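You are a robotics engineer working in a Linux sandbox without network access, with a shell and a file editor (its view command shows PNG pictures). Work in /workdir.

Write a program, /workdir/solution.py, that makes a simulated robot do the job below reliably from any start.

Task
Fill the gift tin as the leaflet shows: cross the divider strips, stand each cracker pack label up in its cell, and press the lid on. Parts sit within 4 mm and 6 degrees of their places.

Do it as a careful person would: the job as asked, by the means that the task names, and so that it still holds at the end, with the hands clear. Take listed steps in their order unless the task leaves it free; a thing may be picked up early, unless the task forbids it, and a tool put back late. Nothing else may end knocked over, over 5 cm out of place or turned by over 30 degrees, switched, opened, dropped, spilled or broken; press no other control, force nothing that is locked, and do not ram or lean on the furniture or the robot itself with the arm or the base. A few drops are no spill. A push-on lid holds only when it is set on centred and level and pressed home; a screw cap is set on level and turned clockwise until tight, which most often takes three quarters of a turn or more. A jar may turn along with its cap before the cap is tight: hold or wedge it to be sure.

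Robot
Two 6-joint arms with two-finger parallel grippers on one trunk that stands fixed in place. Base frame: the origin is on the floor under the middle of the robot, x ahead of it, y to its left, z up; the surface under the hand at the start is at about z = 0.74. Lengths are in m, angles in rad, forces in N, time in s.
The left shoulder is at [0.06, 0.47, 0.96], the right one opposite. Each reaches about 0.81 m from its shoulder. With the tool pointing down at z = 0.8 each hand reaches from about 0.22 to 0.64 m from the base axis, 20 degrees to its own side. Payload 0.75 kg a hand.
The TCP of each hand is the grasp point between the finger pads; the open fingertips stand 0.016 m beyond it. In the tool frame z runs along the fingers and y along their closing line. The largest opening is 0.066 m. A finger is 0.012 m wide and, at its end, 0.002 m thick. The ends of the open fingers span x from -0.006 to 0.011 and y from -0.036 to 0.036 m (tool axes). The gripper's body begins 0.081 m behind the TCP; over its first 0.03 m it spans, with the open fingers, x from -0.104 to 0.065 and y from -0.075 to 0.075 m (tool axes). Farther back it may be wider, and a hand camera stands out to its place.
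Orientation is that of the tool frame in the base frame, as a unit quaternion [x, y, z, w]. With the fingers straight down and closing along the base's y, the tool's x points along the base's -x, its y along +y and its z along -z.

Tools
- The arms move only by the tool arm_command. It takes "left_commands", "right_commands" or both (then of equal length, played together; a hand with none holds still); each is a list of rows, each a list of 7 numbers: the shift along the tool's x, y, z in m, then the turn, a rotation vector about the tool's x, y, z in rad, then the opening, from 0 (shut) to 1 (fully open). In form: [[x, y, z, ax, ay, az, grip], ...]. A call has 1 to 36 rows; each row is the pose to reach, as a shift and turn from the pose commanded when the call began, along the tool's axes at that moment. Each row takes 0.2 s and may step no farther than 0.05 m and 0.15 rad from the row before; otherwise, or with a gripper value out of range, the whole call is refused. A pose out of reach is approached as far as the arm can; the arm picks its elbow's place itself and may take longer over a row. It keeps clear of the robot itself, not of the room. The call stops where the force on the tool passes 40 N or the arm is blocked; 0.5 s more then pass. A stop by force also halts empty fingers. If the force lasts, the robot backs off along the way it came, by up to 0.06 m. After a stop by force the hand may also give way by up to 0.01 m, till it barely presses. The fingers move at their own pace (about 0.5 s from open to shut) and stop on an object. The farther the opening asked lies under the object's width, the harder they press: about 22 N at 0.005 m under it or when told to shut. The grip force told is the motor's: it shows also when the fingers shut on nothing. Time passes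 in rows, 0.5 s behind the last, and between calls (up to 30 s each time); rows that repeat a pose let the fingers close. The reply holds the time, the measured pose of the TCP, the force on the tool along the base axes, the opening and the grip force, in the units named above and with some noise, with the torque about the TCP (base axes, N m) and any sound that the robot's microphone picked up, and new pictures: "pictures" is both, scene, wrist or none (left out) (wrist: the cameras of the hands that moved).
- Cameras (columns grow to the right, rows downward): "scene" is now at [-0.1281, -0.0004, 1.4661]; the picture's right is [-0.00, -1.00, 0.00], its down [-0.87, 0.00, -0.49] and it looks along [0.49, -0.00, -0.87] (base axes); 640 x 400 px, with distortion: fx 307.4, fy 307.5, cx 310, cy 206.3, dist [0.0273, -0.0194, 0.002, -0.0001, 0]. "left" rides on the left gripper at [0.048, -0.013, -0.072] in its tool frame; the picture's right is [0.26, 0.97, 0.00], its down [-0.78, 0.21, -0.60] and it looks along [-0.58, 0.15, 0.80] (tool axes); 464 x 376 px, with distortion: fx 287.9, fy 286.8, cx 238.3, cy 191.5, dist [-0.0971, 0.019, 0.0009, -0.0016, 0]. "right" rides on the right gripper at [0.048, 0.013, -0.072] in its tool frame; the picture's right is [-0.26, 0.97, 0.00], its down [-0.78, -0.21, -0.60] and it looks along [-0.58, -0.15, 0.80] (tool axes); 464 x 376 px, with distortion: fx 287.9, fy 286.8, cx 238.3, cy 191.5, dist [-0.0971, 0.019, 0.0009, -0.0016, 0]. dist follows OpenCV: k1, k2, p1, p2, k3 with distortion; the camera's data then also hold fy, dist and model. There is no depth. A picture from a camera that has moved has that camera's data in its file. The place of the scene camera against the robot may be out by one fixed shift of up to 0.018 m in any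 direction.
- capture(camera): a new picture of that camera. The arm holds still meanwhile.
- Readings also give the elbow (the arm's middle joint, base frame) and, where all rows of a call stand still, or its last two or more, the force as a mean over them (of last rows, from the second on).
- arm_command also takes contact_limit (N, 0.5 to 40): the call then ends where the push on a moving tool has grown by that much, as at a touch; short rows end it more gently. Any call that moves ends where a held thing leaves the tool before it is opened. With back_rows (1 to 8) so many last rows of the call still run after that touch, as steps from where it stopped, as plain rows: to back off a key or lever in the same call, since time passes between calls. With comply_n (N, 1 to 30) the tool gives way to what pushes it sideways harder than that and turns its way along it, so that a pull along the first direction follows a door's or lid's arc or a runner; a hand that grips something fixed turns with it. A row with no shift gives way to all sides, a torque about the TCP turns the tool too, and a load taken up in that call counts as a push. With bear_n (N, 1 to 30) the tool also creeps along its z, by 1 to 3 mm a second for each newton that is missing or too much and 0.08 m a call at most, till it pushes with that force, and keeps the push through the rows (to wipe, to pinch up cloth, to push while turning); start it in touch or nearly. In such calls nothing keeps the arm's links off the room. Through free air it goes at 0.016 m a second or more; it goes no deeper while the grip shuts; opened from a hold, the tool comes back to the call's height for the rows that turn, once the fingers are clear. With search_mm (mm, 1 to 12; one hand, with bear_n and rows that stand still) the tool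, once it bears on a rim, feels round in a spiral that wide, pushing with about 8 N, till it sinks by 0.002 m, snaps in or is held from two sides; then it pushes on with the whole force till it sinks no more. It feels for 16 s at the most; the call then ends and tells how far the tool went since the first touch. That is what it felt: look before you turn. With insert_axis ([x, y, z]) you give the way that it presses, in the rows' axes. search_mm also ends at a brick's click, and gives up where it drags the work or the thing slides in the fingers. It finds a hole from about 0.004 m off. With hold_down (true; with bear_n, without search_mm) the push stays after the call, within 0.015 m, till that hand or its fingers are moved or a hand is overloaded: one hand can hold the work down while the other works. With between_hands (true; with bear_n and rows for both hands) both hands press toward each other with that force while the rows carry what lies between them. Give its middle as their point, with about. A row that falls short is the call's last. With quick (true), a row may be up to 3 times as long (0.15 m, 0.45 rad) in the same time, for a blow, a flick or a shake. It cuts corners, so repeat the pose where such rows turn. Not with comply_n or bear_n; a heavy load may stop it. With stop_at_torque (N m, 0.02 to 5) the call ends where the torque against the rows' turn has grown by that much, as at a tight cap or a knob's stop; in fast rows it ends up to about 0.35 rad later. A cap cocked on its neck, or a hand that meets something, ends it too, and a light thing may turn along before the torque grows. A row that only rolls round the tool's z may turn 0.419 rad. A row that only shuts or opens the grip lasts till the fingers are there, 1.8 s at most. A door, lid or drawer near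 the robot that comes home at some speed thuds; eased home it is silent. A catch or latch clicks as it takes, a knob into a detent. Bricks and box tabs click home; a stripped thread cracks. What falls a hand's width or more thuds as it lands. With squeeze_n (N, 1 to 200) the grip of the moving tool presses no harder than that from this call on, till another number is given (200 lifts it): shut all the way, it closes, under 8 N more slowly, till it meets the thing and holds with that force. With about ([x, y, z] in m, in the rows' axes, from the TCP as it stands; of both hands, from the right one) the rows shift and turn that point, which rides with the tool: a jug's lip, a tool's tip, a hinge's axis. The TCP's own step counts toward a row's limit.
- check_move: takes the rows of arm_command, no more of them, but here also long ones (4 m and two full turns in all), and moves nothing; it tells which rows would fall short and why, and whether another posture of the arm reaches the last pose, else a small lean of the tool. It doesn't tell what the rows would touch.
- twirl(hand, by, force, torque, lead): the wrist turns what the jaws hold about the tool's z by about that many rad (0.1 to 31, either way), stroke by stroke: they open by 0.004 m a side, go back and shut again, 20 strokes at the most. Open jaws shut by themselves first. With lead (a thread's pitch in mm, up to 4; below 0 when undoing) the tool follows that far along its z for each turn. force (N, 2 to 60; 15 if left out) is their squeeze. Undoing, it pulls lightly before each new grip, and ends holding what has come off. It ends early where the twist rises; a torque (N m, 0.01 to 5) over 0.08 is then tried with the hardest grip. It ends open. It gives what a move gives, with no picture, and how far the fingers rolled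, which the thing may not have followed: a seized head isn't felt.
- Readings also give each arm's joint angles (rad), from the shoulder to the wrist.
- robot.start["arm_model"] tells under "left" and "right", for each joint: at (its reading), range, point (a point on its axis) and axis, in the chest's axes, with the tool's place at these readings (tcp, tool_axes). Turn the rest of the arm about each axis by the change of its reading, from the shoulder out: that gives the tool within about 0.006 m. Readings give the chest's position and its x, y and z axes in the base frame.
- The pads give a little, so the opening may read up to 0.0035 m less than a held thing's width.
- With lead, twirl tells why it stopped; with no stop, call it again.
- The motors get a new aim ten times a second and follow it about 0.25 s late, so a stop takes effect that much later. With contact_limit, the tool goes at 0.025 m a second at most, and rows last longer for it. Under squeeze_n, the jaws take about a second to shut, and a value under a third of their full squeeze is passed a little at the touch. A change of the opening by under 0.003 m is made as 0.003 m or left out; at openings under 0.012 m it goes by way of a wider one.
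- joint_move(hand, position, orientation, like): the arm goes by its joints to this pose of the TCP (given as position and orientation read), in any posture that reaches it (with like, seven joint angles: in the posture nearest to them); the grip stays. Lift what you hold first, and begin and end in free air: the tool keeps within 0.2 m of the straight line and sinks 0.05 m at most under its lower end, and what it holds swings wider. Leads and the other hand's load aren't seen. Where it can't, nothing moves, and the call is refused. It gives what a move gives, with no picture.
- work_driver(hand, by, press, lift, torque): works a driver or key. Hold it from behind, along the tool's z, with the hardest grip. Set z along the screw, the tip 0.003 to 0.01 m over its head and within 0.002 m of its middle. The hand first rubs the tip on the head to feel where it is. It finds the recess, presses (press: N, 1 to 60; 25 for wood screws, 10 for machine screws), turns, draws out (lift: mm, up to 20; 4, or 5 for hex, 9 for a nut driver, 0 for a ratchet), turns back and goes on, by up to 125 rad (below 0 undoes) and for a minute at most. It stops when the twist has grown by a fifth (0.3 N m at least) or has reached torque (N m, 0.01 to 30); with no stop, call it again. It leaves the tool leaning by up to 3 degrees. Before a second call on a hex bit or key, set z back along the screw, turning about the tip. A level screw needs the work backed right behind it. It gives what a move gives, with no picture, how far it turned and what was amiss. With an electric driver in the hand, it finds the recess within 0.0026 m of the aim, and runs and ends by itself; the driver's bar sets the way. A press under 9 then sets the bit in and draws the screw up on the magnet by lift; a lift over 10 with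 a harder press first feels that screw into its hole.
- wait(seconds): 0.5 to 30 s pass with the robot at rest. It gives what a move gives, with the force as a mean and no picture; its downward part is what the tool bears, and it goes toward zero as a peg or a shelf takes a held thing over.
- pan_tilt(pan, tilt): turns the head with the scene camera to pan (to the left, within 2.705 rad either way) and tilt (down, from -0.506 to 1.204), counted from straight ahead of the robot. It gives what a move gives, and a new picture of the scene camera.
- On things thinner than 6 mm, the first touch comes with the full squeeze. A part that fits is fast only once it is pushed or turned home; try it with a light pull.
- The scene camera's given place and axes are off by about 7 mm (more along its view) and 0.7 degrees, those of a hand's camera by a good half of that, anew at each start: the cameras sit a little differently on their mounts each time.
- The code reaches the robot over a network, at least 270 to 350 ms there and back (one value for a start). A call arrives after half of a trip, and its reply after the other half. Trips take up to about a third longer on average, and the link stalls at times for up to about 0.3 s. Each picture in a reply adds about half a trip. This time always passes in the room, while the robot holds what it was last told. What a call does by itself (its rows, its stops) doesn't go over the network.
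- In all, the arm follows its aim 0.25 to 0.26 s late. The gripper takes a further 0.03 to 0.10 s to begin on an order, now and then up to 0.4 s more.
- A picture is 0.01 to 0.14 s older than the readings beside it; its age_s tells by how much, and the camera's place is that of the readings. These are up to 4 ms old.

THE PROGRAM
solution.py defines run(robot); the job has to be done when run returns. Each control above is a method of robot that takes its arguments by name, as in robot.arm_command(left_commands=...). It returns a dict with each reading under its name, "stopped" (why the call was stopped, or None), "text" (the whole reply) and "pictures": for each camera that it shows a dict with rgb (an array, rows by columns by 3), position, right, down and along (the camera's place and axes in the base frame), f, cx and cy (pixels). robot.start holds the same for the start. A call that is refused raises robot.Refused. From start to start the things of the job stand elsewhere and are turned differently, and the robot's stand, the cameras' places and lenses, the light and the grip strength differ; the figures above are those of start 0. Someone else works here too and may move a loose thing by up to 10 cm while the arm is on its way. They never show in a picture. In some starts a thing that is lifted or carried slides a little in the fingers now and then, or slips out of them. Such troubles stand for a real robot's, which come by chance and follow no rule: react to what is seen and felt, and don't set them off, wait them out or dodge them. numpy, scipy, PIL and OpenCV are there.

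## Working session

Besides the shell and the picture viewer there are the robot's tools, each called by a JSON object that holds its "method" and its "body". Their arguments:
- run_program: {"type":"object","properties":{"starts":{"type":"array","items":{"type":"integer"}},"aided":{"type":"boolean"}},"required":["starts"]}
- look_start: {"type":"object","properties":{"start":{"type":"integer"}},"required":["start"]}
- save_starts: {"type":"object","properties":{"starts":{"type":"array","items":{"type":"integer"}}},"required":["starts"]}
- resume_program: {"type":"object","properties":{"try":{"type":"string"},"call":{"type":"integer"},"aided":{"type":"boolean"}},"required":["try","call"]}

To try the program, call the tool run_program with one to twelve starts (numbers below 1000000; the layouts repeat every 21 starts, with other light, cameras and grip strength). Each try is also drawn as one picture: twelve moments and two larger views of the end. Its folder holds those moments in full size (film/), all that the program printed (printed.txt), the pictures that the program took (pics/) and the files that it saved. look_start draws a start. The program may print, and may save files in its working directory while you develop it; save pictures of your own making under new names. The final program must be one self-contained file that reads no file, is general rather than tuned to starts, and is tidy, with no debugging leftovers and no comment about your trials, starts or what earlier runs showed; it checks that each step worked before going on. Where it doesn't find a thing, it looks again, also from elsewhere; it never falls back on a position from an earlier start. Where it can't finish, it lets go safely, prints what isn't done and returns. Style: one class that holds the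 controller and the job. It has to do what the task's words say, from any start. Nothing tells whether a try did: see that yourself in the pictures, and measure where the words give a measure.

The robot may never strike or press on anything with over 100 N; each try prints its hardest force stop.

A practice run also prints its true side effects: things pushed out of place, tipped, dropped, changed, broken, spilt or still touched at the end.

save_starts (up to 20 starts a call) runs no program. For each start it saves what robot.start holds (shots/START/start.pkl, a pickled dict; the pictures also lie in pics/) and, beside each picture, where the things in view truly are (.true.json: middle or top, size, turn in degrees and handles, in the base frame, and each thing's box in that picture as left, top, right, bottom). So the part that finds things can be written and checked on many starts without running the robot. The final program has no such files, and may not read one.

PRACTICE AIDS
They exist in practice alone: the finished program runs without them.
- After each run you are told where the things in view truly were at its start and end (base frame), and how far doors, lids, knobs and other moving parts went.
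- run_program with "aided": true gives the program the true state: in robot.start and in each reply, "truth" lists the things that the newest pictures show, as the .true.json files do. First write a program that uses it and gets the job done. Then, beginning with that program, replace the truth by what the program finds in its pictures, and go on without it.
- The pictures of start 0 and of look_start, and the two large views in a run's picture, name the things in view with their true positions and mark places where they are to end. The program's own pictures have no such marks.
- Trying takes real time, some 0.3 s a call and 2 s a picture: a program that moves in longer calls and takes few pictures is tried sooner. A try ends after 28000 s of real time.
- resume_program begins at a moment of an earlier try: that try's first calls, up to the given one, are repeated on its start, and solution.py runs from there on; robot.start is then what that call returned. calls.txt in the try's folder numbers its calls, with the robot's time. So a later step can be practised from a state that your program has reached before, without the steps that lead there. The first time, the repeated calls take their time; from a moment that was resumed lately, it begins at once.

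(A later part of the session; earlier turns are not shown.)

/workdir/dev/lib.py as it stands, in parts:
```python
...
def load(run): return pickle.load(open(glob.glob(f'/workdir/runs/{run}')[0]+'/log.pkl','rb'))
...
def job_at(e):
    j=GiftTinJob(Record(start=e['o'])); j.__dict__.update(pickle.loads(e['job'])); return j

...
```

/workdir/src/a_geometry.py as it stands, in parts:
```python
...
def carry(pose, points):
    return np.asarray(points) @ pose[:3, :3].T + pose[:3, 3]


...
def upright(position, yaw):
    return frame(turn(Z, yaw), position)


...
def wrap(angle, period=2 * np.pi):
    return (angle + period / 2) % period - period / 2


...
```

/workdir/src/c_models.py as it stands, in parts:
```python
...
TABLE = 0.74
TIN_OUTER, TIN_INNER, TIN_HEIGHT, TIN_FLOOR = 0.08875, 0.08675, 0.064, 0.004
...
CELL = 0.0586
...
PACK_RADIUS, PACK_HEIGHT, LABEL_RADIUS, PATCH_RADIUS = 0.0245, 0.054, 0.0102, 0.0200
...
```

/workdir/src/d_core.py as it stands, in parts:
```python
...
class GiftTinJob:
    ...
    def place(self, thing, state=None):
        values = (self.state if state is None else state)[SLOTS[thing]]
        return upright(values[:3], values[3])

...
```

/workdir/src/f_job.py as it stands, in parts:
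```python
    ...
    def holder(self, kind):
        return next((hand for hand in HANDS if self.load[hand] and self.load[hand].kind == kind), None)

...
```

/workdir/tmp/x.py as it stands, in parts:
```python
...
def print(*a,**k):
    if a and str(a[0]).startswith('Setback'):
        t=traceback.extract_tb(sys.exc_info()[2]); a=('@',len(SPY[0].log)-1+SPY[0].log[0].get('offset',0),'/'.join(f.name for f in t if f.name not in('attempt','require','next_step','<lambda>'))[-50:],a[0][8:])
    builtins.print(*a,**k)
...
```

```bash
cd /workdir && sed -n 1,290p src/f_job.py
```

```text
    # Looking.

    def tin_model(self):
        return lambda eye: tin_edges(eye, self.seated, self.filled)

    def rack_model(self):
        return lambda eye: rack_edges(eye, self.racked)

    def free_hands(self):
        return [hand for hand in HANDS if not self.load[hand]]

    def holder(self, kind):
        return next((hand for hand in HANDS if self.load[hand] and self.load[hand].kind == kind), None)

    def other_hand(self, hand):
        other = HANDS[hand == "left"]
        pivots = links(other, self.joints(other))[2]
        return np.vstack([carry(self.tool(other), self.body(other)), np.linspace(pivots[2], pivots[3], 12)])

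    def go_look(self, hand, target, toward, distance, roll=None):
        self.swing(hand, self.viewpoint(hand, target, toward, distance, roll, self.other_hand(hand)))
        return self.picture(hand)

    def views_of(self, hand, target, distance):
        """Pictures of `target` by this hand's camera: from where it is, then from other sides."""
        yield self.picture(hand)
        back = unit((SHOULDER[hand] - target) * [1, 1, 0])
        for side in (0.7, -0.7):
            yield self.go_look(hand, target, Z + 0.5 * back + side * np.cross(Z, back), distance)

    def study_tin(self, hand, count):
        """So many pictures of the tin with the wrist turned either way, which calibrate the arm where it will work."""
        middle = carry(self.place("tin"), 0.03 * Z)
        back, views = unit((SHOULDER[hand] - middle) * [1, 1, 0]), []
        for slant, roll in ((0.2, 1.2), (0.8, -1.2), (0.5, 0), (0, -0.6)):
            view = self.go_look(hand, middle, Z + slant * back, 0.23, roll)
            views += [view] if self.see(view, "tin", self.tin_model()) else []
            if len(views) == count:
                return views
        raise RuntimeError("the tin isn't where it was")

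    def overviews(self):
        """Pictures of the bench: the last one from the head, then new ones from each free hand in turn."""
        yield self.scene
        for x, hand in product((0.4, 0.58), self.free_hands()):
            view = self.go_look(hand, np.array([x, -0.2 * SIDE[hand], TABLE]), [-0.4, 0, 1], 0.36)
            self.park(hand)
            yield view

    def close_views(self, target, distance, sides=((-0.3, 0),)):
        """Pictures of `target` from these sides, each by the nearest free hand that gets there."""
        for x, y in sides:
            for hand in sorted(self.free_hands(), key=lambda hand: norm(target - SHOULDER[hand])):
                q = self.viewpoint(hand, target, [x, y, 1], distance, None, self.other_hand(hand))
                if q is not None:
                    self.swing(hand, q)
                    view = self.picture(hand)
                    self.park(hand)
                    yield view
                    break

    def spot(self, thing, model):
        """Finds the thing wherever it stands on the table; what only looks like it from afar is looked at closely."""
        last_yaw = yaw_of(self.place(thing))
        for overview in self.overviews():
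            roughs = outlines(overview, self.camera(overview), thing, model, last_yaw)
            if any(self.see(overview, thing, model, 0.55, rough) for rough in roughs):
                return
            for rough in roughs[:2]:
                self.loosen(thing, 0.012, 0.1, rough)
                if any(self.see(view, thing, model) for view in self.close_views(rough[:3, 3], 0.28)):
                    return
        raise RuntimeError(f"the {thing} can't be seen")

    def spot_packs(self):
        """Finds the packs that stand on the table, looking on until all that are still wanted are found."""
        held = [load.flavour for load in self.load.values() if load and load.kind == "pack"]
        wanted = {flavour: len(self.open_cells(flavour)) - held.count(flavour) for flavour in CELLS}
        self.packs = []
        for view in self.overviews():
            for pack in find_packs(view, self.camera(view), BENCH_MIDDLE, BENCH_HALF, TABLE + PACK_HEIGHT):
                outside = np.abs(carry(inv(self.place("tin")), pack.top)[:2]).max() > TIN_OUTER
                if outside and wanted[pack.flavour] and all(norm(pack.top - other.top) > 0.04 for other in self.packs):
                    wanted[pack.flavour] -= 1
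                    self.packs.append(pack)
            if not any(wanted.values()):
                return

    def look_over(self):
        """Finds all things anew, and with that calibrates the cameras against the arms."""
        self.scene = self.picture("scene")
        self.spot("lid", lid_edges)
        lid = self.place("lid")
        off_tin = norm((lid - self.place("tin"))[:2, 3])
        self.covered = len(self.filled) == 9 and off_tin < norm((lid - self.block)[:2, 3])
        if self.covered:
            moved_along = upright([*lid[:2, 3], TABLE], yaw_of(lid)) if off_tin > 0.03 else None
            return self.loosen("tin", 0.004 + 0.2 * off_tin, 0.05, moved_along)
        self.block = lid
        self.spot("tin", self.tin_model())
        if self.racked:
            self.spot("rack", self.rack_model())
        for hand in self.free_hands():
            views = self.study_tin(hand, 2)
            self.park(hand)
            for flavour in CELLS if self.seated == 4 else ():
                self.filled.update({cell: flavour for cell in self.open_cells(flavour)
                                    if any(self.shows_pack(view, cell) for view in views)})
        if not self.slots_up:
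            self.study_rack("right")
        self.spot_packs()

    def sight_pack(self, view, flavour, top):
        """Where the top of the pack that stands near `top` is, or None."""
        found = [pack.top for pack in find_packs(view, self.camera(view), top, 0.025, top[2]) if pack.flavour == flavour]
        if any(self.see(view, "pack", pack_edges(flavour), 0.55, upright(rough, 0)) for rough in found[:1] + [top]):
            return np.r_[self.place("pack")[:2, 3], top[2]]
        return None

    def shows_strip(self, view, seat):
        """Whether the top edge of a strip runs within a few millimetres of this seat's."""
        tin = inv(self.camera(view)) @ self.place("tin")
        reach = int(np.ceil(0.002 * view.focal[0] / norm(tin[:3, 3])))
        found = profiles(view, tin, lambda eye: seat_edges(eye, seat, self.filled), reach)
        return found is not None and np.mean(found.answer.max(1) > 10) > 0.75

    def shows_pack(self, view, cell):
        """Whether the pack that belongs in this cell stands in it, label up."""
        flavour, top = next(name for name in CELLS if cell in CELLS[name]), self.cell_top(cell, self.place("tin"))
        guess = inv(self.camera(view)) @ upright(top, 0)
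        fit = fit_model(view, guess, pack_edges(flavour), scatter([0.002, 0.002, 0.002], [0.03, 0.03, 0.001]))
        if fit is None or fit.hits.sum() < 35 or fit.share < 0.6 or flavour_at(view, fit.pose) != flavour:
            return False
        miss = untwist(inv(guess) @ fit.pose)
        return norm(miss[:2]) < 0.006 and miss[2] < 0.005 and norm(miss[3:5]) < 0.1

    # The steps of the job.

    def grips(self, hand, kind):
        least, most = GRIP_WIDTHS[kind]
        return least < self.reading[hand + "_opening"] < most

    def grasp(self, hand, kind, force=200):
        self.squeeze(hand, 0, force)
        require(self.grips(hand, kind), f"the {hand} hand missed the {kind}")

    def take_pack(self, pack, grip):
        hand = grip.hand

        def gripping(top):
            poses = [upright(top, grip.heading) @ pack_hold(grip.lean, short) for short in np.arange(7) * 0.002]
            return next((pose for pose in poses if self.solve(hand, pose, margin=0.005) is not None), poses[0])

        self.park(HANDS[hand == "left"])
        self.opening[hand] = WIDEST
        self.swing(hand, self.solve(hand, hover(gripping(pack.top))))
        sightings = (self.sight_pack(view, pack.flavour, pack.top) for view in self.views_of(hand, pack.top, 0.17))
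        top = next((top for top in sightings if top is not None), None)
        require(top is not None, f"a {pack.flavour} pack isn't where it was")
        pack.top, pose = top, gripping(top)
        self.swing(hand, self.solve(hand, hover(pose)))
        self.glide(hand, raised(pose, 0.022), tolerance=0.002)
        last = self.sight_pack(self.picture(hand), pack.flavour, top)
        require(last is not None and norm(last - top) < 0.005, f"a {pack.flavour} pack isn't where it was")
        top, pose = last, gripping(last)
        self.glide(hand, pose, 0.006, 0.0013)
        self.grasp(hand, "pack", PACK_SQUEEZE)
        held = inv(self.tool(hand)) @ upright(top, grip.heading)
        held[1, 3] = 0
        self.load[hand] = Record(kind="pack", pose=held, home=upright(top, grip.heading), flavour=pack.flavour)
        self.packs = [other for other in self.packs if other is not pack]
        self.glide(hand, raised(pose, PACK_LIFT))

    def check_pack(self, hand):
        """Looks how the pack lies in the hand; gives the picture."""
        view, model = self.picture(hand), pack_edges(self.load[hand].flavour)
        spreads = (scatter([0.004 * slide, 0.0007, 0.004 * slide], [0.01, 0.08 * slide, 0.001]) for slide in (1, 2.5))
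        require(any(self.see_load(view, hand, model, spread) for spread in spreads), "the pack in the hand can't be seen")
        return view

    def let_go(self, hand, opening):
        """Opens the fingers a little and draws them up clear before they open all the way."""
        self.squeeze(hand, opening)
        self.load[hand] = None
        start = self.tool(hand)
        self.glide(hand, raised(start, 0.035), 0.007)
        self.opening[hand] = WIDEST
        self.glide(hand, hover(start))

    def set_aside(self, pack, way):
        """Stands the pack where it is off the tin's way and easy to take later, first clearing what hinders that."""
        hands = self.free_hands()
        plan = self.plan_aside(pack, hands, way)
        if plan is None:
            grip = next(self.pack_grips(pack.top, hands, way[0], []), None)
            require(grip, f"a {pack.flavour} pack is out of reach")
            hindering = self.in_the_way([upright(pack.top, grip.heading) @ grip.hold], WIDEST, but=pack)
            plans = ((other, self.plan_aside(other, hands, way)) for other in hindering)
            pack, plan = next(((other, plan) for other, plan in plans if plan), (pack, None))
            require(plan, f"a {pack.flavour} pack can't be taken")
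        self.take_pack(pack, plan.grip)
        self.stand_pack(plan.grip.hand, plan.spot)

    def stand_pack(self, hand, spot):
        load, tin = self.load[hand], self.place("tin")
        drop = self.plan_drop(hand, load.pose, spot, tin, self.pack_tops(tin))
        require(drop, "the pack can't be stood on the table")
        self.set_down(hand, upright(spot, drop.heading))
        self.packs.append(Record(flavour=load.flavour, top=spot))

    def set_down(self, hand, place):
        """Stands the hand's pack or strip at this place."""
        pose = place @ inv(self.load[hand].pose)
        self.swing(hand, self.solve(hand, raised(pose, PACK_LIFT)))
        self.glide(hand, raised(pose, 0.015), tolerance=0.002)
        self.glide(hand, pose, 0.004, free=False)
        self.let_go(hand, min(WIDEST, self.reading[hand + "_opening"] + 0.01))

    def bring_tin(self, stages):
        """Sees to it that the tin stands where the first of these stages, and if it can the later ones, can be done."""
        tin = self.place("tin")
        berthed = self.berth is not None and norm((tin - self.berth)[:2, 3]) < 0.025
        if self.awkwardness(tin, stages[:1] if berthed else stages, 1.5 if berthed else 0.5) < np.inf:
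            return
        way = next(filter(None, (self.plan_way(stages[:count]) for count in range(len(stages), 0, -1))), None)
        if way is None:
            return
        for _ in range(12):
            drag = self.plan_drag(way, self.free_hands())
            require(drag, "the tin is out of reach")
            if not drag.blocking:
                return self.drag_tin(drag, way)
            self.set_aside(min(drag.blocking, key=lambda pack: pack.top[0]), way)
        raise RuntimeError("the tin's way can't be cleared")

    def drag_tin(self, drag, way):
        hand = drag.hand
        self.park(HANDS[hand == "left"])
        self.study_tin(hand, 1)
        pose = self.place("tin") @ drag.hold
        require(norm((pose - way[0] @ drag.hold)[:3, 3]) < 0.01, "the tin isn't where it was")
        self.opening[hand] = 0.016 if self.filled else 0.024
        self.swing(hand, self.solve(hand, hover(pose)))
        self.glide(hand, raised(pose, 0.025), tolerance=0.002)
        self.glide(hand, pose, 0.006, 0.0015)
        self.grasp(hand, "wall")
        fine = [step for start, end in zip(way, way[1:]) for step in between(start, end, (0.5, 1))]
        path = self.route(hand, [raised(tin @ drag.hold, 0.002) for tin in fine], self.joints(hand))
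        require(path is not None and self.follow(hand, path, free=False), "the tin couldn't be drawn near")
        self.glide(hand, way[-1] @ drag.hold, 0.003, free=False)
        tin = self.tool(hand) @ inv(drag.hold)
        self.loosen("tin", 0.005, 0.05, upright([*tin[:2, 3], TABLE], yaw_of(tin)))
        self.berth = way[-1]
        self.let_go(hand, 0.016)
        for hand in sorted(HANDS, key=lambda other: other != drag.hand):
            if not self.load[hand]:
                self.study_tin(hand, 2)
                self.park(hand)

    def read_slots(self, view):
        """Tells the strips with their slots up by the gaps in their top edges."""
        white, gaps = whiteness(view), {}
        for strip in self.racked:
            to_camera, depths = inv(self.camera(view)) @ self.strip_pose(strip), []
            for middle in (-CELL / 2, CELL / 2):
                line = carry(to_camera, np.outer(middle + np.arange(-0.012, 0.0121, 0.0005), X) - 0.0007 * Z)
                if in_sight(view, line).all():
                    shade = sample(white.rgb, project(view, line))[:, 0]
                    depths.append(1 - shade[14:-14].min() / np.median(shade))
            gaps[strip] = np.mean(depths) if depths else np.nan
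        order = sorted(gaps, key=gaps.get, reverse=True)
        if np.isnan(list(gaps.values())).any() or gaps[order[1]] < 2 * gaps[order[2]]:
            return False
        self.slots_up = {strip: strip in order[:2] for strip in order}
        return True

    def study_rack(self, hand):
        middle = carry(self.place("rack"), RACK_TOP * Z)
        self.swing(hand, self.viewpoint(hand, middle, Z, 0.2, None, self.other_hand(hand)))
        require(any(self.see(view, "rack", self.rack_model()) and self.read_slots(view)
                    for view in self.views_of(hand, middle, 0.2)), "the strips can't be told apart")
        self.park(hand)

    def take_strip(self):
        hand, choices = "right", (self.plan_strips(self.place("tin"), count) for count in (4, 1))
        choice = next((choice for choice in choices if choice.strips), None)
        require(choice, "the next strip is out of reach")
        strip, plan = choice.strips[0], choice.plans[0]
        self.opening[hand] = WIDEST
```

```bash
cd /workdir && sed -n 291,600p src/f_job.py
```

```text
        self.swing(hand, self.solve(hand, hover(self.strip_pose(strip) @ plan.hold)))
        views = self.views_of(hand, self.strip_pose(strip)[:3, 3], 0.2)
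        require(any(self.see(view, "rack", self.rack_model()) for view in views), "the rack isn't where it was")
        pose = self.strip_pose(strip) @ plan.hold
        self.swing(hand, self.solve(hand, hover(pose)))
        self.opening[hand] = 0.024
        self.glide(hand, raised(pose, 0.032), tolerance=0.0015)
        self.glide(hand, pose, 0.005, 0.001)
        self.grasp(hand, "strip")
        held = inv(self.tool(hand)) @ self.strip_pose(strip)
        held[1, 3] = 0
        self.load[hand] = Record(kind="strip", pose=held, home=self.strip_pose(strip))
        self.racked.remove(strip)
        self.loosen("rack", 0.002, 0.01)
        self.glide(hand, raised(pose, 0.02), 0.005)
        self.glide(hand, raised(pose, 0.08))

    def watch_tin(self, hand="left", sides=((-0.4, 0.7), (0.6, 0.6), (-0.8, 0.1))):
        """Slanting pictures of the tin from these sides (as for the left hand), clear of the other arm."""
        middle = carry(self.place("tin"), 0.07 * Z)
        for x, y in sides:
            q = self.viewpoint(hand, middle, [x, -SIDE[hand] * y, 1], 0.27, None, self.other_hand(hand))
            if q is not None:
                self.swing(hand, q)
                yield self.picture(hand)

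    def see_tin(self, view):
        return self.see(self.behind_loads(view), "tin", self.tin_model())

    def sight_across_strip(self, hand):
        """Measures how the strip lies in the hand, in a picture of its face that also shows the tin."""
        strip = self.tool(hand) @ self.load[hand].pose
        along, face = strip[:2, 0], strip[:2, 1] * np.sign(strip[:2, 1].sum())
        for view in self.watch_tin("left", (face, face + 0.6 * along, face - 0.6 * along)):
            require(self.see_tin(view), "the tin isn't where it was")
            for slide in (1, 3):
                spread = scatter([0.004 * slide, 0.0003, 0.004 * slide], [0.005, 0.06 * slide, 0.003])
                if self.see_load(whiteness(view), hand, strip_edges, spread):
                    return
        raise RuntimeError("the strip in the hand can't be seen")

    def set_strip(self):
        """Brings the strip in askew, so that its ends pass the rim, then turns it straight and slides it down its guides."""
        hand = "right"
        if not self.load[hand]:
            self.take_strip()
        load = self.load[hand]
        plan = self.plan_seat(load.pose, self.seated, self.place("tin"))
        require(plan, "the strip's seat is out of reach")

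        def seated(height, askew=0.0, aside=0.0):
            seat = self.place("tin") @ plan.seat
            outward = -np.sign(carry(inv(seat), SHOULDER[hand])[1])
            return seat @ upright([0, outward * aside, height], askew) @ inv(load.pose)

        for aside in (-0.0004, -0.0014, 0.0006, -0.0024, 0.0016):
            self.swing(hand, self.solve(hand, seated(STRIP_LIFT)))
            self.sight_across_strip(hand)
            self.glide(hand, seated(0.068, plan.askew), 0.008, 0.0015)
            self.glide(hand, seated(0.05, plan.askew), 0.005, 0.001)
            self.glide(hand, seated(0.05), 0.005, free=False)
            self.loosen("tin", 0.002, 0.015)
            require(any(self.see_tin(self.picture(camera)) for camera in (hand, "left")), "the tin isn't where it was")
            self.glide(hand, seated(0.039, 0, aside), 0.003, 0.001)
            if self.work_down(hand, seated(0, 0, aside)):
                break
            for height, askew in ((0.05, 0), (0.05, plan.askew), (STRIP_LIFT, plan.askew)):
                self.glide(hand, seated(height, askew), 0.004, free=False)
            self.loosen("tin", 0.004, 0.04)
        else:
            raise RuntimeError("the strip catches above its seat")
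        self.let_go(hand, 0.014)
        self.loosen("tin", 0.002, 0.01)
        self.seated += 1
        self.park(hand)
        require(any(self.see_tin(view) and self.shows_strip(view, self.seated - 1) for view in self.watch_tin()),
                "the strip isn't in its seat")
        self.park("left")

    def set_pack(self, flavour):
        hand = self.holder("pack")
        if hand is None:
            tin = self.place("tin")
            packs = [pack for pack in self.packs if pack.flavour == flavour]
            require(packs, f"no {flavour} pack can be seen")
            plans = [(pack, self.plan_pack(pack.top, self.open_cells(flavour), HANDS, tin, self.pack_tops(tin, but=pack))) for pack in packs]
            if not any(plan for _, plan in plans):
                return self.set_aside(min(packs, key=lambda pack: pack.top[0]), [tin])
            pack, plan = max(((pack, plan) for pack, plan in plans if plan), key=lambda entry: entry[1].cost)
            self.take_pack(pack, plan.grip)
            hand = plan.grip.hand
        self.lower_pack(hand)

    def lower_pack(self, hand):
        load = self.load[hand]

        def plan():
            tin = self.place("tin")
            drops = [(cell, self.plan_drop(hand, load.pose, self.cell_top(cell, tin), tin, self.pack_tops(tin)))
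                     for cell in self.open_cells(load.flavour)]
            require(any(drop for _, drop in drops), "the pack's cell is out of reach")
            return min(((cell, drop) for cell, drop in drops if drop), key=lambda entry: entry[1].cost)

        def standing(height):
            return raised(upright(self.cell_top(cell, self.place("tin")), drop.heading) @ inv(load.pose), height)

        for _ in range(3):
            (cell, drop), held = plan(), load.pose
            self.swing(hand, self.solve(hand, standing(PACK_LIFT)))
            view = self.check_pack(hand)
            if norm(carry(load.pose, SHAPES["pack"]) - carry(held, SHAPES["pack"]), axis=1).max() < 0.004:
                break
        if not self.see_tin(view):
            other = HANDS[hand == "left"]
            require(any(map(self.see_tin, self.watch_tin(other))), "the tin isn't where it was")
            self.park(other)
        self.glide(hand, standing(0.065), 0.008, 0.0012)
        self.glide(hand, standing(0.04), 0.007, 0.001)
        for height in (0.028, drop.height):
            self.glide(hand, standing(height), 0.005, free=False)
            require(self.tool(hand)[2, 3] < standing(height + 0.004)[2, 3], "the pack catches above its cell")
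        self.settle(hand, standing(drop.height), 0.0008, free=False)
        self.let_go(hand, PACK_RELEASE)
        self.loosen("tin", 0.001, 0.005)
        views = self.views_of(hand, self.cell_top(cell, self.place("tin")), 0.2)
        require(any(self.shows_pack(view, cell) for view in views), "the pack doesn't stand in its cell")
        self.filled[cell] = load.flavour

    def check_filling(self):
        """Sees to it that all nine packs still stand in their cells."""
        self.park("right")
        unseen = list(self.filled)
        for view in filter(self.see_tin, self.watch_tin("left", ((0, 0.1), (0.5, 0.3), (-0.4, 0.3)))):
            unseen = [cell for cell in unseen if not self.shows_pack(view, cell)]
            if not unseen:
                return self.park("left")
        self.filled = {cell: flavour for cell, flavour in self.filled.items() if cell not in unseen}
        raise RuntimeError("not all packs can be seen in their cells")

    def take_lid(self):
        hand = "right"
        self.opening[hand] = WIDEST
        middle = self.place("lid")[:3, 3]
        self.swing(hand, self.viewpoint(hand, middle, [-0.2, 0, 1], 0.25, 0))
        require(any(self.see(view, "lid", lid_edges) for view in self.views_of(hand, middle, 0.25)), "the lid isn't where it was")
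        plan = self.plan_lid(self.place("tin"))
        require(plan, "the lid is out of reach")

        def holding(back=0.0):
            return self.place("lid") @ plan.hold @ shift(-back * Z)

        self.swing(hand, self.solve(hand, raised(holding(0.03), 0.08), plan.near))
        require(self.see(self.picture(hand), "lid", lid_edges, 0.4), "the lid isn't where it was")
        self.block = self.place("lid")
        self.opening[hand] = 0.045
        self.glide(hand, holding(0.025), 0.008)
        self.glide(hand, holding(), 0.004, 0.001)
        self.grasp(hand, "lid")
        self.load[hand] = Record(kind="lid", pose=plan.held, taken=holding())
        self.snapped = False
        for height in (0.03, 0.06, LID_CARRY - holding()[2, 3]):
            self.glide(hand, raised(holding(), height), 0.006)
            require(self.grips(hand, "lid"), "the lid sags in the fingers")

    def return_lid(self, hand):
        """Lays the lid back on its block; one that sags is brought in higher, its far side beyond the block."""
        taken, now = self.load[hand].taken, self.tool(hand)
        if norm((now - taken)[:2, 3]) > 0.01:
            ahead = 0.035 * unit((self.block - taken)[:3, 3] * [1, 1, 0])
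            way = [raised(taken, LID_CARRY - taken[2, 3])]
            if not self.grips(hand, "lid"):
                way = [shift(ahead + height * Z) @ taken for height in (0.17, 0.125)] + way
            self.glide(hand, raised(now, way[0][2, 3] - now[2, 3]), 0.006, free=False)
            for pose in way:
                self.glide(hand, pose, free=False)
        self.glide(hand, taken, 0.004, free=False)
        self.squeeze(hand, 0.045)
        self.load[hand] = None

    def lay_lid(self):
        hand = "right"
        load = self.load[hand]
        require(self.see_load(self.picture("scene"), hand, lid_edges, scatter(0.006, [0.05, 0.05, 0.1])), "the lid in the hand can't be seen")
        plan = self.plan_cover(load.pose, self.joints(hand), self.place("tin"))
        require(plan, "the lid can't be brought over the tin")

        def hooked(overshoot, height):
            return self.place("tin") @ lid_hooked(plan.quarter, plan.slope, overshoot, height) @ inv(load.pose)

        require(any(map(self.see_tin, self.watch_tin())), "the tin isn't where it was")
        self.glide(hand, hooked(0.004, LID_CARRY - hooked(0, 0)[2, 3]), 0.012)
        for spread in (scatter(0.005, [0.03, 0.03, 0.06]), scatter(0.002, 0.02)):
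            require(self.grips(hand, "lid"), "the lid sags in the fingers")
            require(self.see_load(self.picture("left"), hand, lid_edges, spread), "the lid in the hand can't be seen")
            self.glide(hand, hooked(0.004, 0.022), 0.005, 0.0007)
        self.glide(hand, hooked(0.004, 0.004), 0.002, free=False)
        self.glide(hand, hooked(-0.003, 0.002), 0.002, free=False)
        self.squeeze(hand, 0.026)
        self.load[hand] = None
        away = shift(0.025 * (self.place("tin") @ QUARTERS[plan.quarter])[:3, 0]) @ self.tool(hand)
        self.glide(hand, raised(away, 0.002), 0.003, free=False)
        self.covered = True
        self.loosen("tin", 0.003, 0.02)
        self.glide(hand, raised(away, 0.08))
        self.park(hand)

    def lean(self, hand):
        """Leans down with the fingertips, harder and harder, till a little after the lid is heard to snap."""
        q = self.joints(hand)
        rest, give = self.lead(hand, q, np.zeros(6)), -jacobian(hand, q)[2] / STIFFNESS
        for push in np.arange(12, 70, 5):
            aims = list(np.linspace(self.aim[hand], rest + push * give, 5)[1:])
            going = self.send(hand, aims + aims[-1:] * 3)
            if not going or self.reading[hand + "_force"][2] > (23 if self.snapped else 33):
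                break
        self.send(hand, np.linspace(self.aim[hand], rest, 4)[1:])

    def sight_cover(self):
        """The pose of the lid that lies on the tin, in the tin's frame."""
        for view in self.watch_tin("left", ((0.8, 0.8), (-0.8, 0.8), (0, 0.7))):
            self.see(view, "tin", foot_edges)
            tin = inv(self.camera(view)) @ self.place("tin")
            for guess in (tin @ shift((LID_SEATED + 0.005) * Z), inv(self.camera(view)) @ self.place("lid")):
                fit = fit_model(view, guess, lid_edges, scatter(0.006, 0.04))
                if fit and fit.share > 0.6 and norm((inv(tin) @ fit.pose)[:2, 3]) < 0.08:
                    lid = inv(tin) @ fit.pose
                    return lid @ QUARTERS[round(-yaw_of(lid) / (np.pi / 2)) % 4]
        raise RuntimeError("the lid doesn't lie on the tin")

    def nudge_lid(self, lid):
        """Pushes the lid, which rests on the rim at `lid`, in from the side on which it hangs over and down."""
        rims = [carry(inv(quarter) @ lid @ quarter, LID_HALF * X) for quarter in QUARTERS]
        side = max(range(4), key=lambda k: rims[k][0] - 0.5 * rims[k][2])
        along = np.clip(-2 * yaw_of(lid), -0.06, 0.06)
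        touch = carry(lid @ QUARTERS[side], [LID_HALF + 0.01, along, -0.006])
        tin, outward = self.place("tin"), (self.place("tin") @ QUARTERS[side])[:3, 0]
        travel = max(0, touch @ QUARTERS[side][:3, 0] - LID_HALF - 0.01) + 0.004
        plans = []
        for hand, lean, facing in product(HANDS, (0, 0.25, 0.45, -0.2, -0.35), (1, -1)):
            pose = pinch(tin @ upright(touch, (side + 1 - facing) * np.pi / 2), facing * lean)
            start, end = shift(0.007 * outward) @ pose, shift(-travel * outward) @ pose
            path = self.route(hand, [raised(start, 0.06), start, end], margin=0.05)
            if path is not None and path[:, 4].min() > 0.2 and self.headroom([start], 0.001, 0.009, lid=False) > 0.008:
                plans.append(Record(cost=max(lean, -3 * lean) + strain(path) + 0.03 * abs(path[0, 5]) + (hand != "left"), hand=hand, start=start, end=end))
        require(plans, "the lid's edge is out of reach")
        plan = min(plans, key=cost_of)
        self.park(HANDS[plan.hand == "left"])
        self.opening[plan.hand] = 0
        self.swing(plan.hand, self.solve(plan.hand, raised(plan.start, 0.06)))
        self.glide(plan.hand, raised(plan.start, 0.02), 0.008, 0.0015)
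        self.glide(plan.hand, plan.start, 0.005, 0.001)
        self.glide(plan.hand, plan.end, 0.0015, free=False)
        self.glide(plan.hand, plan.start, 0.005)
        self.glide(plan.hand, raised(plan.start, 0.06))
        self.loosen("tin", 0.003, 0.02)
        self.opening[plan.hand] = WIDEST
        self.park("right")

    def press_lid(self):
        def lies_level(lid):
            return lid[2, 3] < LID_SEATED + 0.0035 and norm(lid[2, :2]) < 0.03

        hand, lid = "left", self.sight_cover()
        for _ in range(6):
            if not lies_level(lid):
                self.nudge_lid(lid)
                lid = self.sight_cover()
        require(lies_level(lid), "the lid rests on the rim")
        middle = carry(self.place("tin"), [*lid[:2, 3], LID_SEATED + 0.007])
        poses = (pinch(upright(middle, heading), 0) for heading in np.arange(8) * np.pi / 4)
        pose = min(poses, key=lambda pose: np.inf if (q := self.solve(hand, pose, margin=0.1)) is None else abs(q[5]))
        self.opening[hand] = 0
        self.swing(hand, self.solve(hand, raised(pose, 0.05)))
        self.glide(hand, raised(pose, 0.012), 0.006, 0.002)
        self.glide(hand, raised(pose, -0.004), 0.002, free=False)
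        self.lean(hand)
        self.glide(hand, raised(pose, 0.06))
        self.opening[hand] = WIDEST
        require(self.snapped and lies_level(self.sight_cover()), "the lid isn't home")
        self.closed = True
```

```bash
cd /workdir && cat dev/offs.py && cat dev/spy.py && cat dev/lib.py && python3 dev/offs.py '040*' && ls
```

```text
# offs.py RUNGLOB: mean true offset of each pack from its cell over the pictures before the lid
exec(open('/workdir/dev/lib.py').read())
import collections
ALL=collections.defaultdict(list)
for d in sorted(sum((glob.glob('/workdir/runs/'+a) for a in sys.argv[1:]),[])):
    L=pickle.load(open(d+'/log.pkl','rb')); seen={}
    k=[i for i,e in enumerate(L) if 'take_lid' in e['tag']]
    T=None
    for e in L[:k[0] if k else None]:
        tr=(e['o'].get('truth') or []) if e['o'].get('pictures') else []
        t=[t for t in tr if 'gift' in t['name']]
        if not t: continue
        T=upright(t[0]['centre'],wrap(np.radians(t[0]['yaw']),np.pi/2))
        for t in tr:
            p=carry(inv(T),t['centre'])
            if 'pack' in t['name'] and np.abs(p[:2]).max()<.09 and p[2]<.002:
                c=np.rint(p[:2]/CELL).astype(int); seen[tuple(c)]=(p[:2]-c*CELL)*1000
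    print(d[14:],' '.join(f'{c[0]:+d}{c[1]:+d}:({o[0]:.1f},{o[1]:.1f})'+'*'*int(norm(o)>2.9) for c,o in sorted(seen.items())))
    for c,o in seen.items(): ALL[c].append(o)
for c in sorted(ALL): print(c,np.mean(ALL[c],0),np.std(ALL[c],0))


import pickle, traceback, sys, time
np.set_printoptions(linewidth=200,suppress=True,precision=1)
class Spy:
    def __init__(s,r):
        s.r=r; s.start=r.start; s.Refused=r.Refused; s.log=[dict(tag='start',o=r.start)]; s.job=None; s.truth={}; s.np=0; s.note(r.start); s.notes=[]
    def note(s,o):
        s.np+=len(o.get('pictures') or {})
        if o.get('truth'): s.truth=o['truth']
    def where(s):
        f=sys._getframe(2); names=[]
        while f:
            if isinstance(f.f_locals.get('self'),GiftTinJob) and f.f_code.co_name not in('attempt','<lambda>','call','send','follow','picture','views_of','<genexpr>','go_look','run','work','settle','wrapped'): names.append(f.f_code.co_name)
            f=f.f_back
        return '/'.join(names[::-1][-3:])
    def __getattr__(s,n):
        def f(**k):
            o=getattr(s.r,n)(**k); j=s.job; s.note(o); tag=s.where()
            e=dict(tag=tag,call=n,o={**s.log[-1]['o'],'pictures':None,**o},k={a:(v if not a.endswith('commands') else v[-1]) for a,v in k.items()},aim=dict(j.aim),state=j.state.copy())
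            e['job']=pickle.dumps({a:v for a,v in j.__dict__.items() if a not in('robot','reading','scene','wake')})
            s.log.append(e)
            extra=[l[:160] for l in o['text'].split('\n') if 'sound' in l or 'heard' in l or 'reach' in l]
            if o.get('stopped') or [x for x in extra if 'snap' not in x]: print('!!',len(s.log)-1+s.log[0].get('offset',0),tag,(o['stopped'] or '')[:110],extra[:2])
            return o
        return f
def watch(name):
    plain=getattr(GiftTinJob,name)
    def wrapped(self,view,what,*a,**k):
        before=self.load[what].pose.copy() if name=='see_load' else None
        fit=plain(self,view,what,*a,**k); spy=self.robot
        spy.notes.append((len(spy.log)-1,spy.log[-1]['tag'],name,view.camera,what,fit,None if before is None else untwist(inv(before)@self.load[what].pose)))
        return fit
    setattr(GiftTinJob,name,wrapped)
watch('see'); watch('see_load')
def run(robot):
    spy=Spy(robot); job=GiftTinJob(spy); spy.job=job
    try: experiment(job,spy)
    except Exception: print('\n'.join(l[:150] for l in traceback.format_exc().split('\n') if '^^' not in l and 'File' not in l)[-500:])
    finally:
        pickle.dump(spy.log,open('log.pkl','wb')); pickle.dump(spy.notes,open('notes.pkl','wb')); print('calls',len(spy.log),'pics',spy.np)
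def truth(spy,name): return [t for t in spy.truth if name in t['name']]

def restore(job,run,call):
    L=pickle.load(open(f'/workdir/runs/{run}/log.pkl','rb')); off=L[0].get('offset',0); call-=off
    e=next(e for e in L[call::-1] if 'job' in e); job.__dict__.update(pickle.loads(e['job'])); job.aim=dict(L[call]['aim']); job.state=L[call]['state'].copy()
    job.reading={**L[call]['o'],**job.reading}; job.robot.log[0]['offset']=call+off; job.robot.log[0]['o']=job.reading
    e=next((e for e in L[call::-1] if 'scene' in (e['o'].get('pictures') or {})),None)
    if e: job.scene=job.view('scene',e['o'])
import sys,pickle,glob,numpy as np,cv2
from PIL import Image
exec(compile(''.join(open(f).read() for f in sorted(glob.glob('/workdir/src/[a-y]*.py'))),'/workdir/solution.py','exec'))
np.set_printoptions(linewidth=200,suppress=True,precision=2)
def load(run): return pickle.load(open(glob.glob(f'/workdir/runs/{run}')[0]+'/log.pkl','rb'))
def sheet(ims,cols,scale=1,path='/workdir/tmp/a.png'):
    if scale!=1: ims=[cv2.resize(i,None,fx=scale,fy=scale,interpolation=cv2.INTER_CUBIC if scale>1 else cv2.INTER_AREA) for i in ims]
    H=max(i.shape[0] for i in ims); W=max(i.shape[1] for i in ims)
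    rows=-(-len(ims)//cols); out=np.zeros((rows*H,cols*W,3),np.uint8)
    for k,i in enumerate(ims): out[k//cols*H:k//cols*H+i.shape[0],k%cols*W:k%cols*W+i.shape[1]]=i
    Image.fromarray(out).save(path)
def pics(L): return [(e['tag'],c,p,e) for e in L for c,p in (e['o'].get('pictures') or {}).items()]
def draw(v,T,P,im=None,col=(255,0,0),sc=1,r=12):
    if im is None: im=cv2.resize(v.rgb.astype(np.uint8),None,fx=sc,fy=sc,interpolation=cv2.INTER_CUBIC)
    Q=carry(T,P); uv=project(v,Q)
    for (u,w),q in zip(uv,Q):
        if q[2]>0.005 and abs(u)<2000 and abs(w)<2000: cv2.circle(im,(int(((u+.5)*sc-.5)*16),int(((w+.5)*sc-.5)*16)),r,col,-1,cv2.LINE_AA,4)
    return im
def drawfit(v,f,sc=1,txt='',im=None):
    if f is None: return cv2.resize(v.rgb.astype(np.uint8),None,fx=sc,fy=sc)
    im=draw(v,f.pose,f.edges[f.hits,:3],im,(0,255,0),sc); draw(v,f.pose,f.edges[~f.hits,:3],im,(255,0,0),sc); cv2.putText(im,txt,(3,12),0,.45,(255,0,0),1); return im
def readpose(o,h): return frame(Rotation.from_quat(o[h+'_orientation']).as_matrix(),o[h+'_position'])
def readq(o,h): return np.delete(o[h+'_joint angles'],2)
def calib(v,h,w):
    N=camera_mount(h); A=adjoint(N); S=A@np.diag(np.array([.004]*3+[.005]*3)**2)@A.T
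    return fit_model(v,inv(N),lambda eye:finger_edges(w),S)

def rect(v,T,o,ex,ey,xs,ys,res=.2,grid=10,gain=1.1):
    x=np.arange(*xs,res); y=np.arange(*ys,res)[::-1]
    P=(np.array(o)+x[None,:,None]*np.array(ex)+y[:,None,None]*np.array(ey))/1000
    uv=project(v,carry(T,P)).astype(np.float32)
    im=np.clip(cv2.remap(v.rgb,uv[...,0],uv[...,1],cv2.INTER_CUBIC)*gain,0,255).astype(np.uint8)
    for g in range(int(np.ceil(xs[0]/grid))*grid,int(xs[1]),grid):
        u=int(round((g-xs[0])/res)); im[::6,u]=(255,0,0); cv2.putText(im,str(g),(u+1,10),0,.35,(0,0,255))
    for g in range(int(np.ceil(ys[0]/grid))*grid,int(ys[1]),grid):
        u=len(y)-1-int(round((g-ys[0])/res)); im[u,::6]=(255,0,0); cv2.putText(im,str(g),(0,u-1),0,.35,(0,0,255))
    return im

import json
def truth_of(s):
    out=[]
    for k in (s,s+21,s-21):
      for c in ('scene','left','right'):
        try: T=json.load(open(f'/workdir/shots/{k}/pics/000_{c}.true.json'))['things']
        except FileNotFoundError: continue
        for t in T:
            if not any(u['name']==t['name'] and np.linalg.norm(np.subtract(u['centre'],t['centre']))<.01 for u in out): out.append(t)
    return out
def fake(s=0):
    return GiftTinJob(Record(start=pickle.load(open(f'/workdir/shots/{s}/start.pkl','rb'))))
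def job_at(e):
    j=GiftTinJob(Record(start=e['o'])); j.__dict__.update(pickle.loads(e['job'])); return j

def staged(s):
    j=fake(s); tr=truth_of(s)
    for k,n,z in (('tin','gift',TABLE),('lid','tin lid',.803)):
        t=[t for t in tr if n in t['name']][0]; j.loosen(k,.01,.04,upright([*t['centre'][:2],z],wrap(np.radians(t['yaw']),np.pi/2)))
    t=[t for t in tr if 'divider' in t['name']]; j.loosen('rack',.01,.04,upright([*np.mean([x['centre'] for x in t],0)[:2],TABLE],wrap(np.radians(t[0]['yaw']),np.pi)))
    j.slots_up={0:True,1:True,2:False,3:False}; j.block=j.place("lid"); j.packs=[Record(flavour=t['name'].split()[0],top=np.array([*t['centre'][:2],.794])) for t in tr if 'pack' in t['name']]
    j.bare_table=lambda spot: not(spot[0]>.35 and spot[1]>.36)
    return j
040_start21 -1-1:(-0.4,0.6) -1+0:(0.6,-1.0) -1+1:(-0.4,0.4) +0-1:(-1.0,0.6) +0+0:(-1.0,0.0) +0+1:(0.0,-1.6) +1-1:(-1.6,-0.4) +1+0:(-1.6,-1.0) +1+1:(-0.6,0.4)
040_start22 -1-1:(0.6,-0.4) -1+0:(1.6,-1.0) -1+1:(-1.4,0.5) +0-1:(0.0,1.6) +0+0:(0.0,1.0) +0+1:(0.0,-0.6) +1-1:(0.4,-1.4) +1+0:(-0.6,1.0) +1+1:(-0.6,-0.6)
040_start23 -1-1:(-2.4,1.6) -1+0:(0.6,-1.0) -1+1:(0.6,-0.6) +0-1:(0.0,-0.4) +0+0:(0.0,0.0) +0+1:(0.0,-1.6) +1-1:(-1.6,0.6) +1+0:(-1.6,0.0) +1+1:(0.4,-0.6)
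040_start31 -1-1:(0.2,-0.1) -1+0:(1.0,-0.0) -1+1:(-0.8,-2.3) +0-1:(0.1,0.1) +0+0:(-1.0,-0.1) +0+1:(1.0,-0.9) +1-1:(-0.9,0.1) +1+0:(-1.0,0.0) +1+1:(-1.1,-1.0)
040_start39 -1-1:(0.6,-1.4) -1+0:(1.6,-1.0) -1+1:(-0.4,-0.6) +0-1:(2.0,0.6) +0+0:(-0.0,0.0) +0+1:(0.0,-1.6) +1-1:(-0.5,-1.4) +1+0:(-0.6,0.0) +1+1:(0.4,0.4)
040_start40 -1-1:(-0.4,0.6) -1+0:(0.6,-1.0) -1+1:(-3.5,1.3)* +0-1:(0.0,0.6) +0+0:(-1.0,1.0) +0+1:(-0.0,-0.6) +1-1:(-1.6,0.6) +1+0:(-0.6,2.0) +1+1:(-0.6,1.4)
040_start41 -1-1:(1.6,0.6) -1+0:(1.6,-3.0)* -1+1:(0.6,-1.6) +0-1:(1.0,-0.4) +0+0:(1.0,0.0) +0+1:(-0.0,-0.6) +1-1:(1.5,-1.4) +1+0:(0.4,0.0) +1+1:(0.4,1.4)
040_start55 -1-1:(-0.4,-0.4) -1+0:(0.6,-1.0) -1+1:(-1.4,-0.6) +0-1:(1.0,0.6) +0+0:(1.0,-1.0) +0+1:(-1.0,-0.6) +1-1:(0.4,0.6) +1+0:(0.4,1.0) +1+1:(-2.6,-0.6)
040_start57 -1-1:(0.5,-0.4) -1+0:(1.5,-1.0) -1+1:(-0.4,0.5) +0-1:(-1.1,-0.4) +0+0:(0.9,-2.0) +0+1:(1.0,-2.6) +1-1:(-0.6,-0.5) +1+0:(-0.6,-1.0) +1+1:(1.5,-0.7)
040_start68 -1-1:(-2.4,-0.5) -1+0:(-0.4,-0.0) -1+1:(-0.5,2.4) +0-1:(-2.0,0.6) +0+0:(-1.0,1.0) +0+1:(0.0,-1.6) +1-1:(-1.6,-0.4) +1+0:(-1.6,-2.0) +1+1:(-0.6,0.4)
(np.int64(-1), np.int64(-1)) [-0.25  0.02] [1.22 0.8 ]
(np.int64(-1), np.int64(0)) [ 0.94 -1.01] [0.63 0.77]
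(np.int64(-1), np.int64(1)) [-0.75 -0.07] [1.11 1.31]
(np.int64(0), np.int64(-1)) [0.02 0.34] [1.1 0.6]
(np.int64(0), np.int64(0)) [-0.11 -0.02] [0.82 0.9 ]
(np.int64(0), np.int64(1)) [ 0.09 -1.23] [0.53 0.64]
(np.int64(1), np.int64(-1)) [-0.62 -0.36] [1.01 0.79]
(np.int64(1), np.int64(0)) [-0.74  0.  ] [0.7 1.1]
(np.int64(1), np.int64(1)) [-0.35  0.06] [1.03 0.85]
bak
dev
mk.sh
pics
rs.sh
runs
shots
solution.py
src
start0
tmp
```

```bash
cd /workdir && cat > dev/place.py <<'EOF'
# place.py RUNGLOB: each placement: estimate at release against truth
exec(open('/workdir/dev/lib.py').read())
np.set_printoptions(precision=1)
rows=[]
def tin_true(tr):
    t=[t for t in tr if 'gift' in t['name']]
    return upright([*t[0]['centre'][:2],TABLE],wrap(np.radians(t[0]['yaw']),np.pi/2)) if t else None
for d in sorted(sum((glob.glob('/workdir/runs/'+a) for a in sys.argv[1].split()),[])):
    L=pickle.load(open(d+'/log.pkl','rb'))
    for i,e in enumerate(L):
        if e['tag'].endswith('lower_pack/let_go/squeeze'):
            j=job_at(e); j.reading=L[i-1]['o']; h=j.holder('pack'); tin=j.place('tin')
            P=inv(tin)@j.tool(h)@j.load[h].pose; c=np.rint(P[:2,3]/CELL).astype(int)
            bottom=carry(P,-PACK_HEIGHT*Z)
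            k=next(k for k in range(i,len(L)) if L[k]['o'].get('pictures'))
            tr=L[k]['o'].get('truth'); T=tin_true(tr)
            if T is None: continue
            off=[(carry(inv(T),t['centre'])[:2]-c*CELL)*1000 for t in tr if 'pack' in t['name']]; off=min(off,key=norm)
            kb=next(k for k in range(i,0,-1) if L[k]['o'].get('pictures'))
            trb=L[kb]['o']['truth']; hp=[t for t in trb if 'pack' in t['name'] and t['centre'][2]>.8]
            jb=job_at(L[kb+1]); jb.reading=L[kb]['o']; Pb=inv(jb.place('tin'))@jb.tool(h)@jb.load[h].pose; Tb=tin_true(trb)
            eb=(carry(inv(Tb),hp[0]['centre'])-carry(Pb,-PACK_HEIGHT/2*Z))*1000 if hp and Tb is not None else np.zeros(3)*np.nan
            tool=inv(tin)@j.tool(h)
            rows.append((norm(off),d[14:],i,h[0],c,off,(bottom[:2]-c*CELL)*1000,(bottom[2]-TIN_FLOOR)*1000,eb,hp[0]['tilt'] if hp else -1,np.degrees(np.arccos(Pb[2,2])),tool[:2,2],tool[:2,1]))
rows.sort(key=lambda r:-r[0])
for r in rows[:int(sys.argv[2])]: print(r[1],r[2],r[3],r[4],'true',r[5],'est',r[6],'h %.1f'%r[7],'errUp',r[8],'tilt',r[9],'%.1f'%r[10],'along',np.round(r[11],2).tolist(),'close',np.round(r[12],1).tolist())
A=np.array([np.r_[r[5],r[6],r[8][:2]] for r in rows]); A=A[~np.isnan(A).any(1)]
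print(len(rows),'std true',A[:,:2].std(0),'est',A[:,2:4].std(0),'errUp',A[:,4:].std(0),'true-est',(A[:,:2]-A[:,2:4]).std(0),'true-est-errUp',(A[:,:2]-A[:,2:4]-A[:,4:]).std(0))
pickle.dump(rows,open('/workdir/tmp/rows.pkl','wb'))
EOF
python3 dev/place.py '040* 039* 038* 037* 036* 035*' 22
```

```text
040_start40 435 l [-1  1] true [-3.5  1.3] est [-0.4  0.6] h 9.2 errUp [-2.6 -0.3 -0.6] tilt 0 0.6 along [-0.09, 0.09] close [0.7, 0.7]
040_start41 351 l [-1  0] true [ 1.6 -3. ] est [ 0.2 -0.3] h 1.1 errUp [ 0.9 -1.  -0.7] tilt 0 0.1 along [-0.01, 0.0] close [-0.4, -0.9]
040_start23 397 l [-1 -1] true [-2.4  1.6] est [-0.3 -1. ] h 8.6 errUp [-1.7  1.6 -1.5] tilt 0 0.1 along [-0.07, -0.07] close [-0.7, 0.7]
040_start57 286 l [0 1] true [ 1.  -2.6] est [-0.4  0.1] h 2.3 errUp [ 0.9 -1.4 -0.4] tilt 0 1.7 along [-0.0, 0.5] close [1.0, 0.0]
040_start55 371 l [1 1] true [-2.6 -0.6] est [-0.7  0.4] h 11.8 errUp [-0.6 -0.2 -0.1] tilt 0 0.2 along [-0.01, -0.01] close [-0.7, 0.7]
040_start68 302 l [1 0] true [-1.6 -2. ] est [ 0.2 -0.8] h 1.4 errUp [-1.  -0.8 -0.5] tilt 0 0.2 along [0.0, 0.0] close [0.4, 0.9]
040_start31 491 l [-1  1] true [-0.8 -2.3] est [ 0.4 -0.2] h 17.5 errUp [-0.6 -2.1  0. ] tilt 0 0.3 along [-0.01, -0.01] close [-0.7, 0.7]
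040_start68 385 l [-1 -1] true [-2.4 -0.5] est [-0.1 -0.2] h 10.9 errUp [-2.1 -0.3 -0.4] tilt 0 0.1 along [-0.08, -0.07] close [-0.7, 0.7]
040_start68 341 l [-1  1] true [-0.5  2.4] est [-0.4  0.5] h 12.6 errUp [-0.2  1.5 -0.3] tilt 0 0.5 along [-0.0, 0.01] close [0.7, 0.7]
040_start57 264 l [0 0] true [ 0.9 -2. ] est [ 0.1 -0.5] h 2.1 errUp [ 0.5 -1.5 -1.6] tilt 0 0.7 along [0.01, -0.01] close [0.9, 0.4]
040_start40 292 l [1 0] true [-0.6  2. ] est [ 0.1 -0.2] h 1.6 errUp [-0.9  0.3 -1.5] tilt 0 0.4 along [-0.0, -0.0] close [0.4, 0.9]
040_start39 219 l [ 0 -1] true [2.  0.6] est [ 0.7 -0. ] h 3.1 errUp [ 0.9 -0.2 -1. ] tilt 0 0.2 along [0.0, -0.32] close [1.0, -0.0]
040_start68 282 r [ 0 -1] true [-2.   0.6] est [-0.3 -0.1] h 1.5 errUp [-1.5  0.3 -1.2] tilt 0 0.9 along [0.2, -0.47] close [-0.9, -0.4]
040_start41 438 l [ 1 -1] true [ 1.5 -1.4] est [-0.1 -0.1] h 16.1 errUp [ 0.9 -0.6 -2.2] tilt 0 0.2 along [0.16, -0.15] close [0.7, 0.7]
040_start39 281 l [-1  0] true [ 1.6 -1. ] est [ 0.3 -0.1] h 1.8 errUp [ 1.  -0.8 -0.4] tilt 1 0.2 along [-0.0, 0.0] close [-0.4, -0.9]
040_start21 271 l [1 0] true [-1.6 -1. ] est [-0.3 -0.1] h 1.0 errUp [-0.5 -1.  -1.1] tilt 0 0.1 along [-0.0, 0.0] close [0.4, 0.9]
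040_start22 313 r [-1  0] true [ 1.6 -1. ] est [ 0.5 -0.3] h 2.0 errUp [ 1.1 -0.4 -1.2] tilt 0 0.2 along [-0.0, 0.0] close [0.4, -0.9]
040_start57 364 l [-1  0] true [ 1.5 -1. ] est [ 0.5 -0.3] h 2.2 errUp [-0.1 -0.1 -0.8] tilt 0 0.1 along [-0.0, 0.0] close [0.0, -1.0]
040_start41 415 l [-1 -1] true [1.6 0.6] est [0.2 0.4] h 12.5 errUp [ 1.5 -0.7 -0.8] tilt 0 0.4 along [-0.08, -0.07] close [-0.7, 0.7]
040_start41 372 r [-1  1] true [ 0.6 -1.6] est [ 0.6 -0.5] h 6.8 errUp [ 1.  -0.5 -1.5] tilt 0 0.3 along [0.0, -0.0] close [-0.7, -0.7]
040_start23 420 l [ 1 -1] true [-1.6  0.6] est [-0.3  0.4] h 13.9 errUp [-1.8 -0.9 -0.4] tilt 0 0.5 along [0.07, -0.07] close [0.7, 0.7]
040_start40 481 l [ 1 -1] true [-1.6  0.6] est [-0.9 -0. ] h 14.2 errUp [-0.1 -0.3 -0.7] tilt 0 0.2 along [0.08, -0.08] close [0.7, 0.7]
90 std true [1.1 1. ] est [0.4 0.5] errUp [0.8 0.7] true-est [1.  0.9] true-est-errUp [0.5 0.7]
```

```bash
cd /workdir && cat dev/notes.py dev/fits.py; python3 dev/notes.py 040_start40 420 440; python3 dev/notes.py 040_start41 338 356; python3 dev/notes.py 040_start23 385 400;  python3 dev/notes.py 040_start31 478 495
```

```text
exec(open('/workdir/dev/lib.py').read())
N=pickle.load(open(glob.glob(f'/workdir/runs/{sys.argv[1]}')[0]+'/notes.pkl','rb')); lo,hi=(int(a) for a in (sys.argv[2:4] or (0,9999)))
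for i,tag,name,cam,what,f,d in N:
    if lo<=i<=hi: print(i,tag.split('/')[-1],cam,what,'FAIL' if f is None else f'{f.share:.2f} n{len(f.hits)}','' if d is None else (d*1000).round(1))
# fits.py RUN call...: draws the fits noted at these calls
exec(open('/workdir/dev/lib.py').read())
ims=[]
for a in sys.argv[1:]:
    run,cs=a.split(':'); L=load(run); off=L[0].get('offset',0); N=pickle.load(open(f'/workdir/runs/{run}/notes.pkl','rb'))
    for c in map(int,cs.split(',')):
        e=L[c-off]; cam=list(e['o']['pictures'])[0]; v=view_of(e['o']['pictures'][cam]); im=cv2.resize(v.rgb.astype(np.uint8),None,fx=1.5,fy=1.5,interpolation=cv2.INTER_CUBIC)
        for n in N:
            if n[0]==c-off and n[5]: im=drawfit(v,n[5],1.5,f'{run} {c}',im)
        ims.append(im)
sheet(ims,2)
420 take_pack left pack 0.90 n72 
422 take_pack left pack 0.92 n72 
429 check_pack left left 1.00 n67 [-0.   0.2  0.8 -0.7 -8.8 -0. ]
429 check_pack left tin 0.99 n75 
338 take_pack left pack 1.00 n72 
340 take_pack left pack 1.00 n72 
346 check_pack left left 0.93 n67 [-0.1  0.1  0.2  0.4  0.7 -0. ]
346 check_pack left tin 0.84 n50 
385 check_pack left left 1.00 n70 [ 0.4  0.1 -4.   1.5 14.4  0. ]
387 check_pack left left 1.00 n70 [-0.  -0.  -0.   0.5 -0.1  0. ]
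387 check_pack left tin 0.87 n70 
478 check_pack left left 1.00 n67 [-0.1  0.2  0.5 -2.1 -7.6  0. ]
478 check_pack left tin FAIL 
480 watch_tin right tin 0.71 n109 
```

```bash
cd /workdir && python3 dev/fits.py 040_start40:429,438 040_start41:346,354 2>&1 | tail -3; python3 dev/pi.py 2>&1 | head -3; cat dev/pi.py | head
```

```text
Traceback (most recent call last):
  File "/workdir/dev/pi.py", line 3, in <module>
    L=load(sys.argv[1]); n=0; lo,hi=int(sys.argv[2]),int(sys.argv[3])
# pi.py RUN call...: picture indices near these calls
exec(open('/workdir/dev/lib.py').read())
L=load(sys.argv[1]); n=0; lo,hi=int(sys.argv[2]),int(sys.argv[3])
for i,e in enumerate(L):
    for c in (e['o'].get('pictures') or {}):
        if lo<=i<=hi: print('pic',n,'call',i,c,e['tag'])
        n+=1
```

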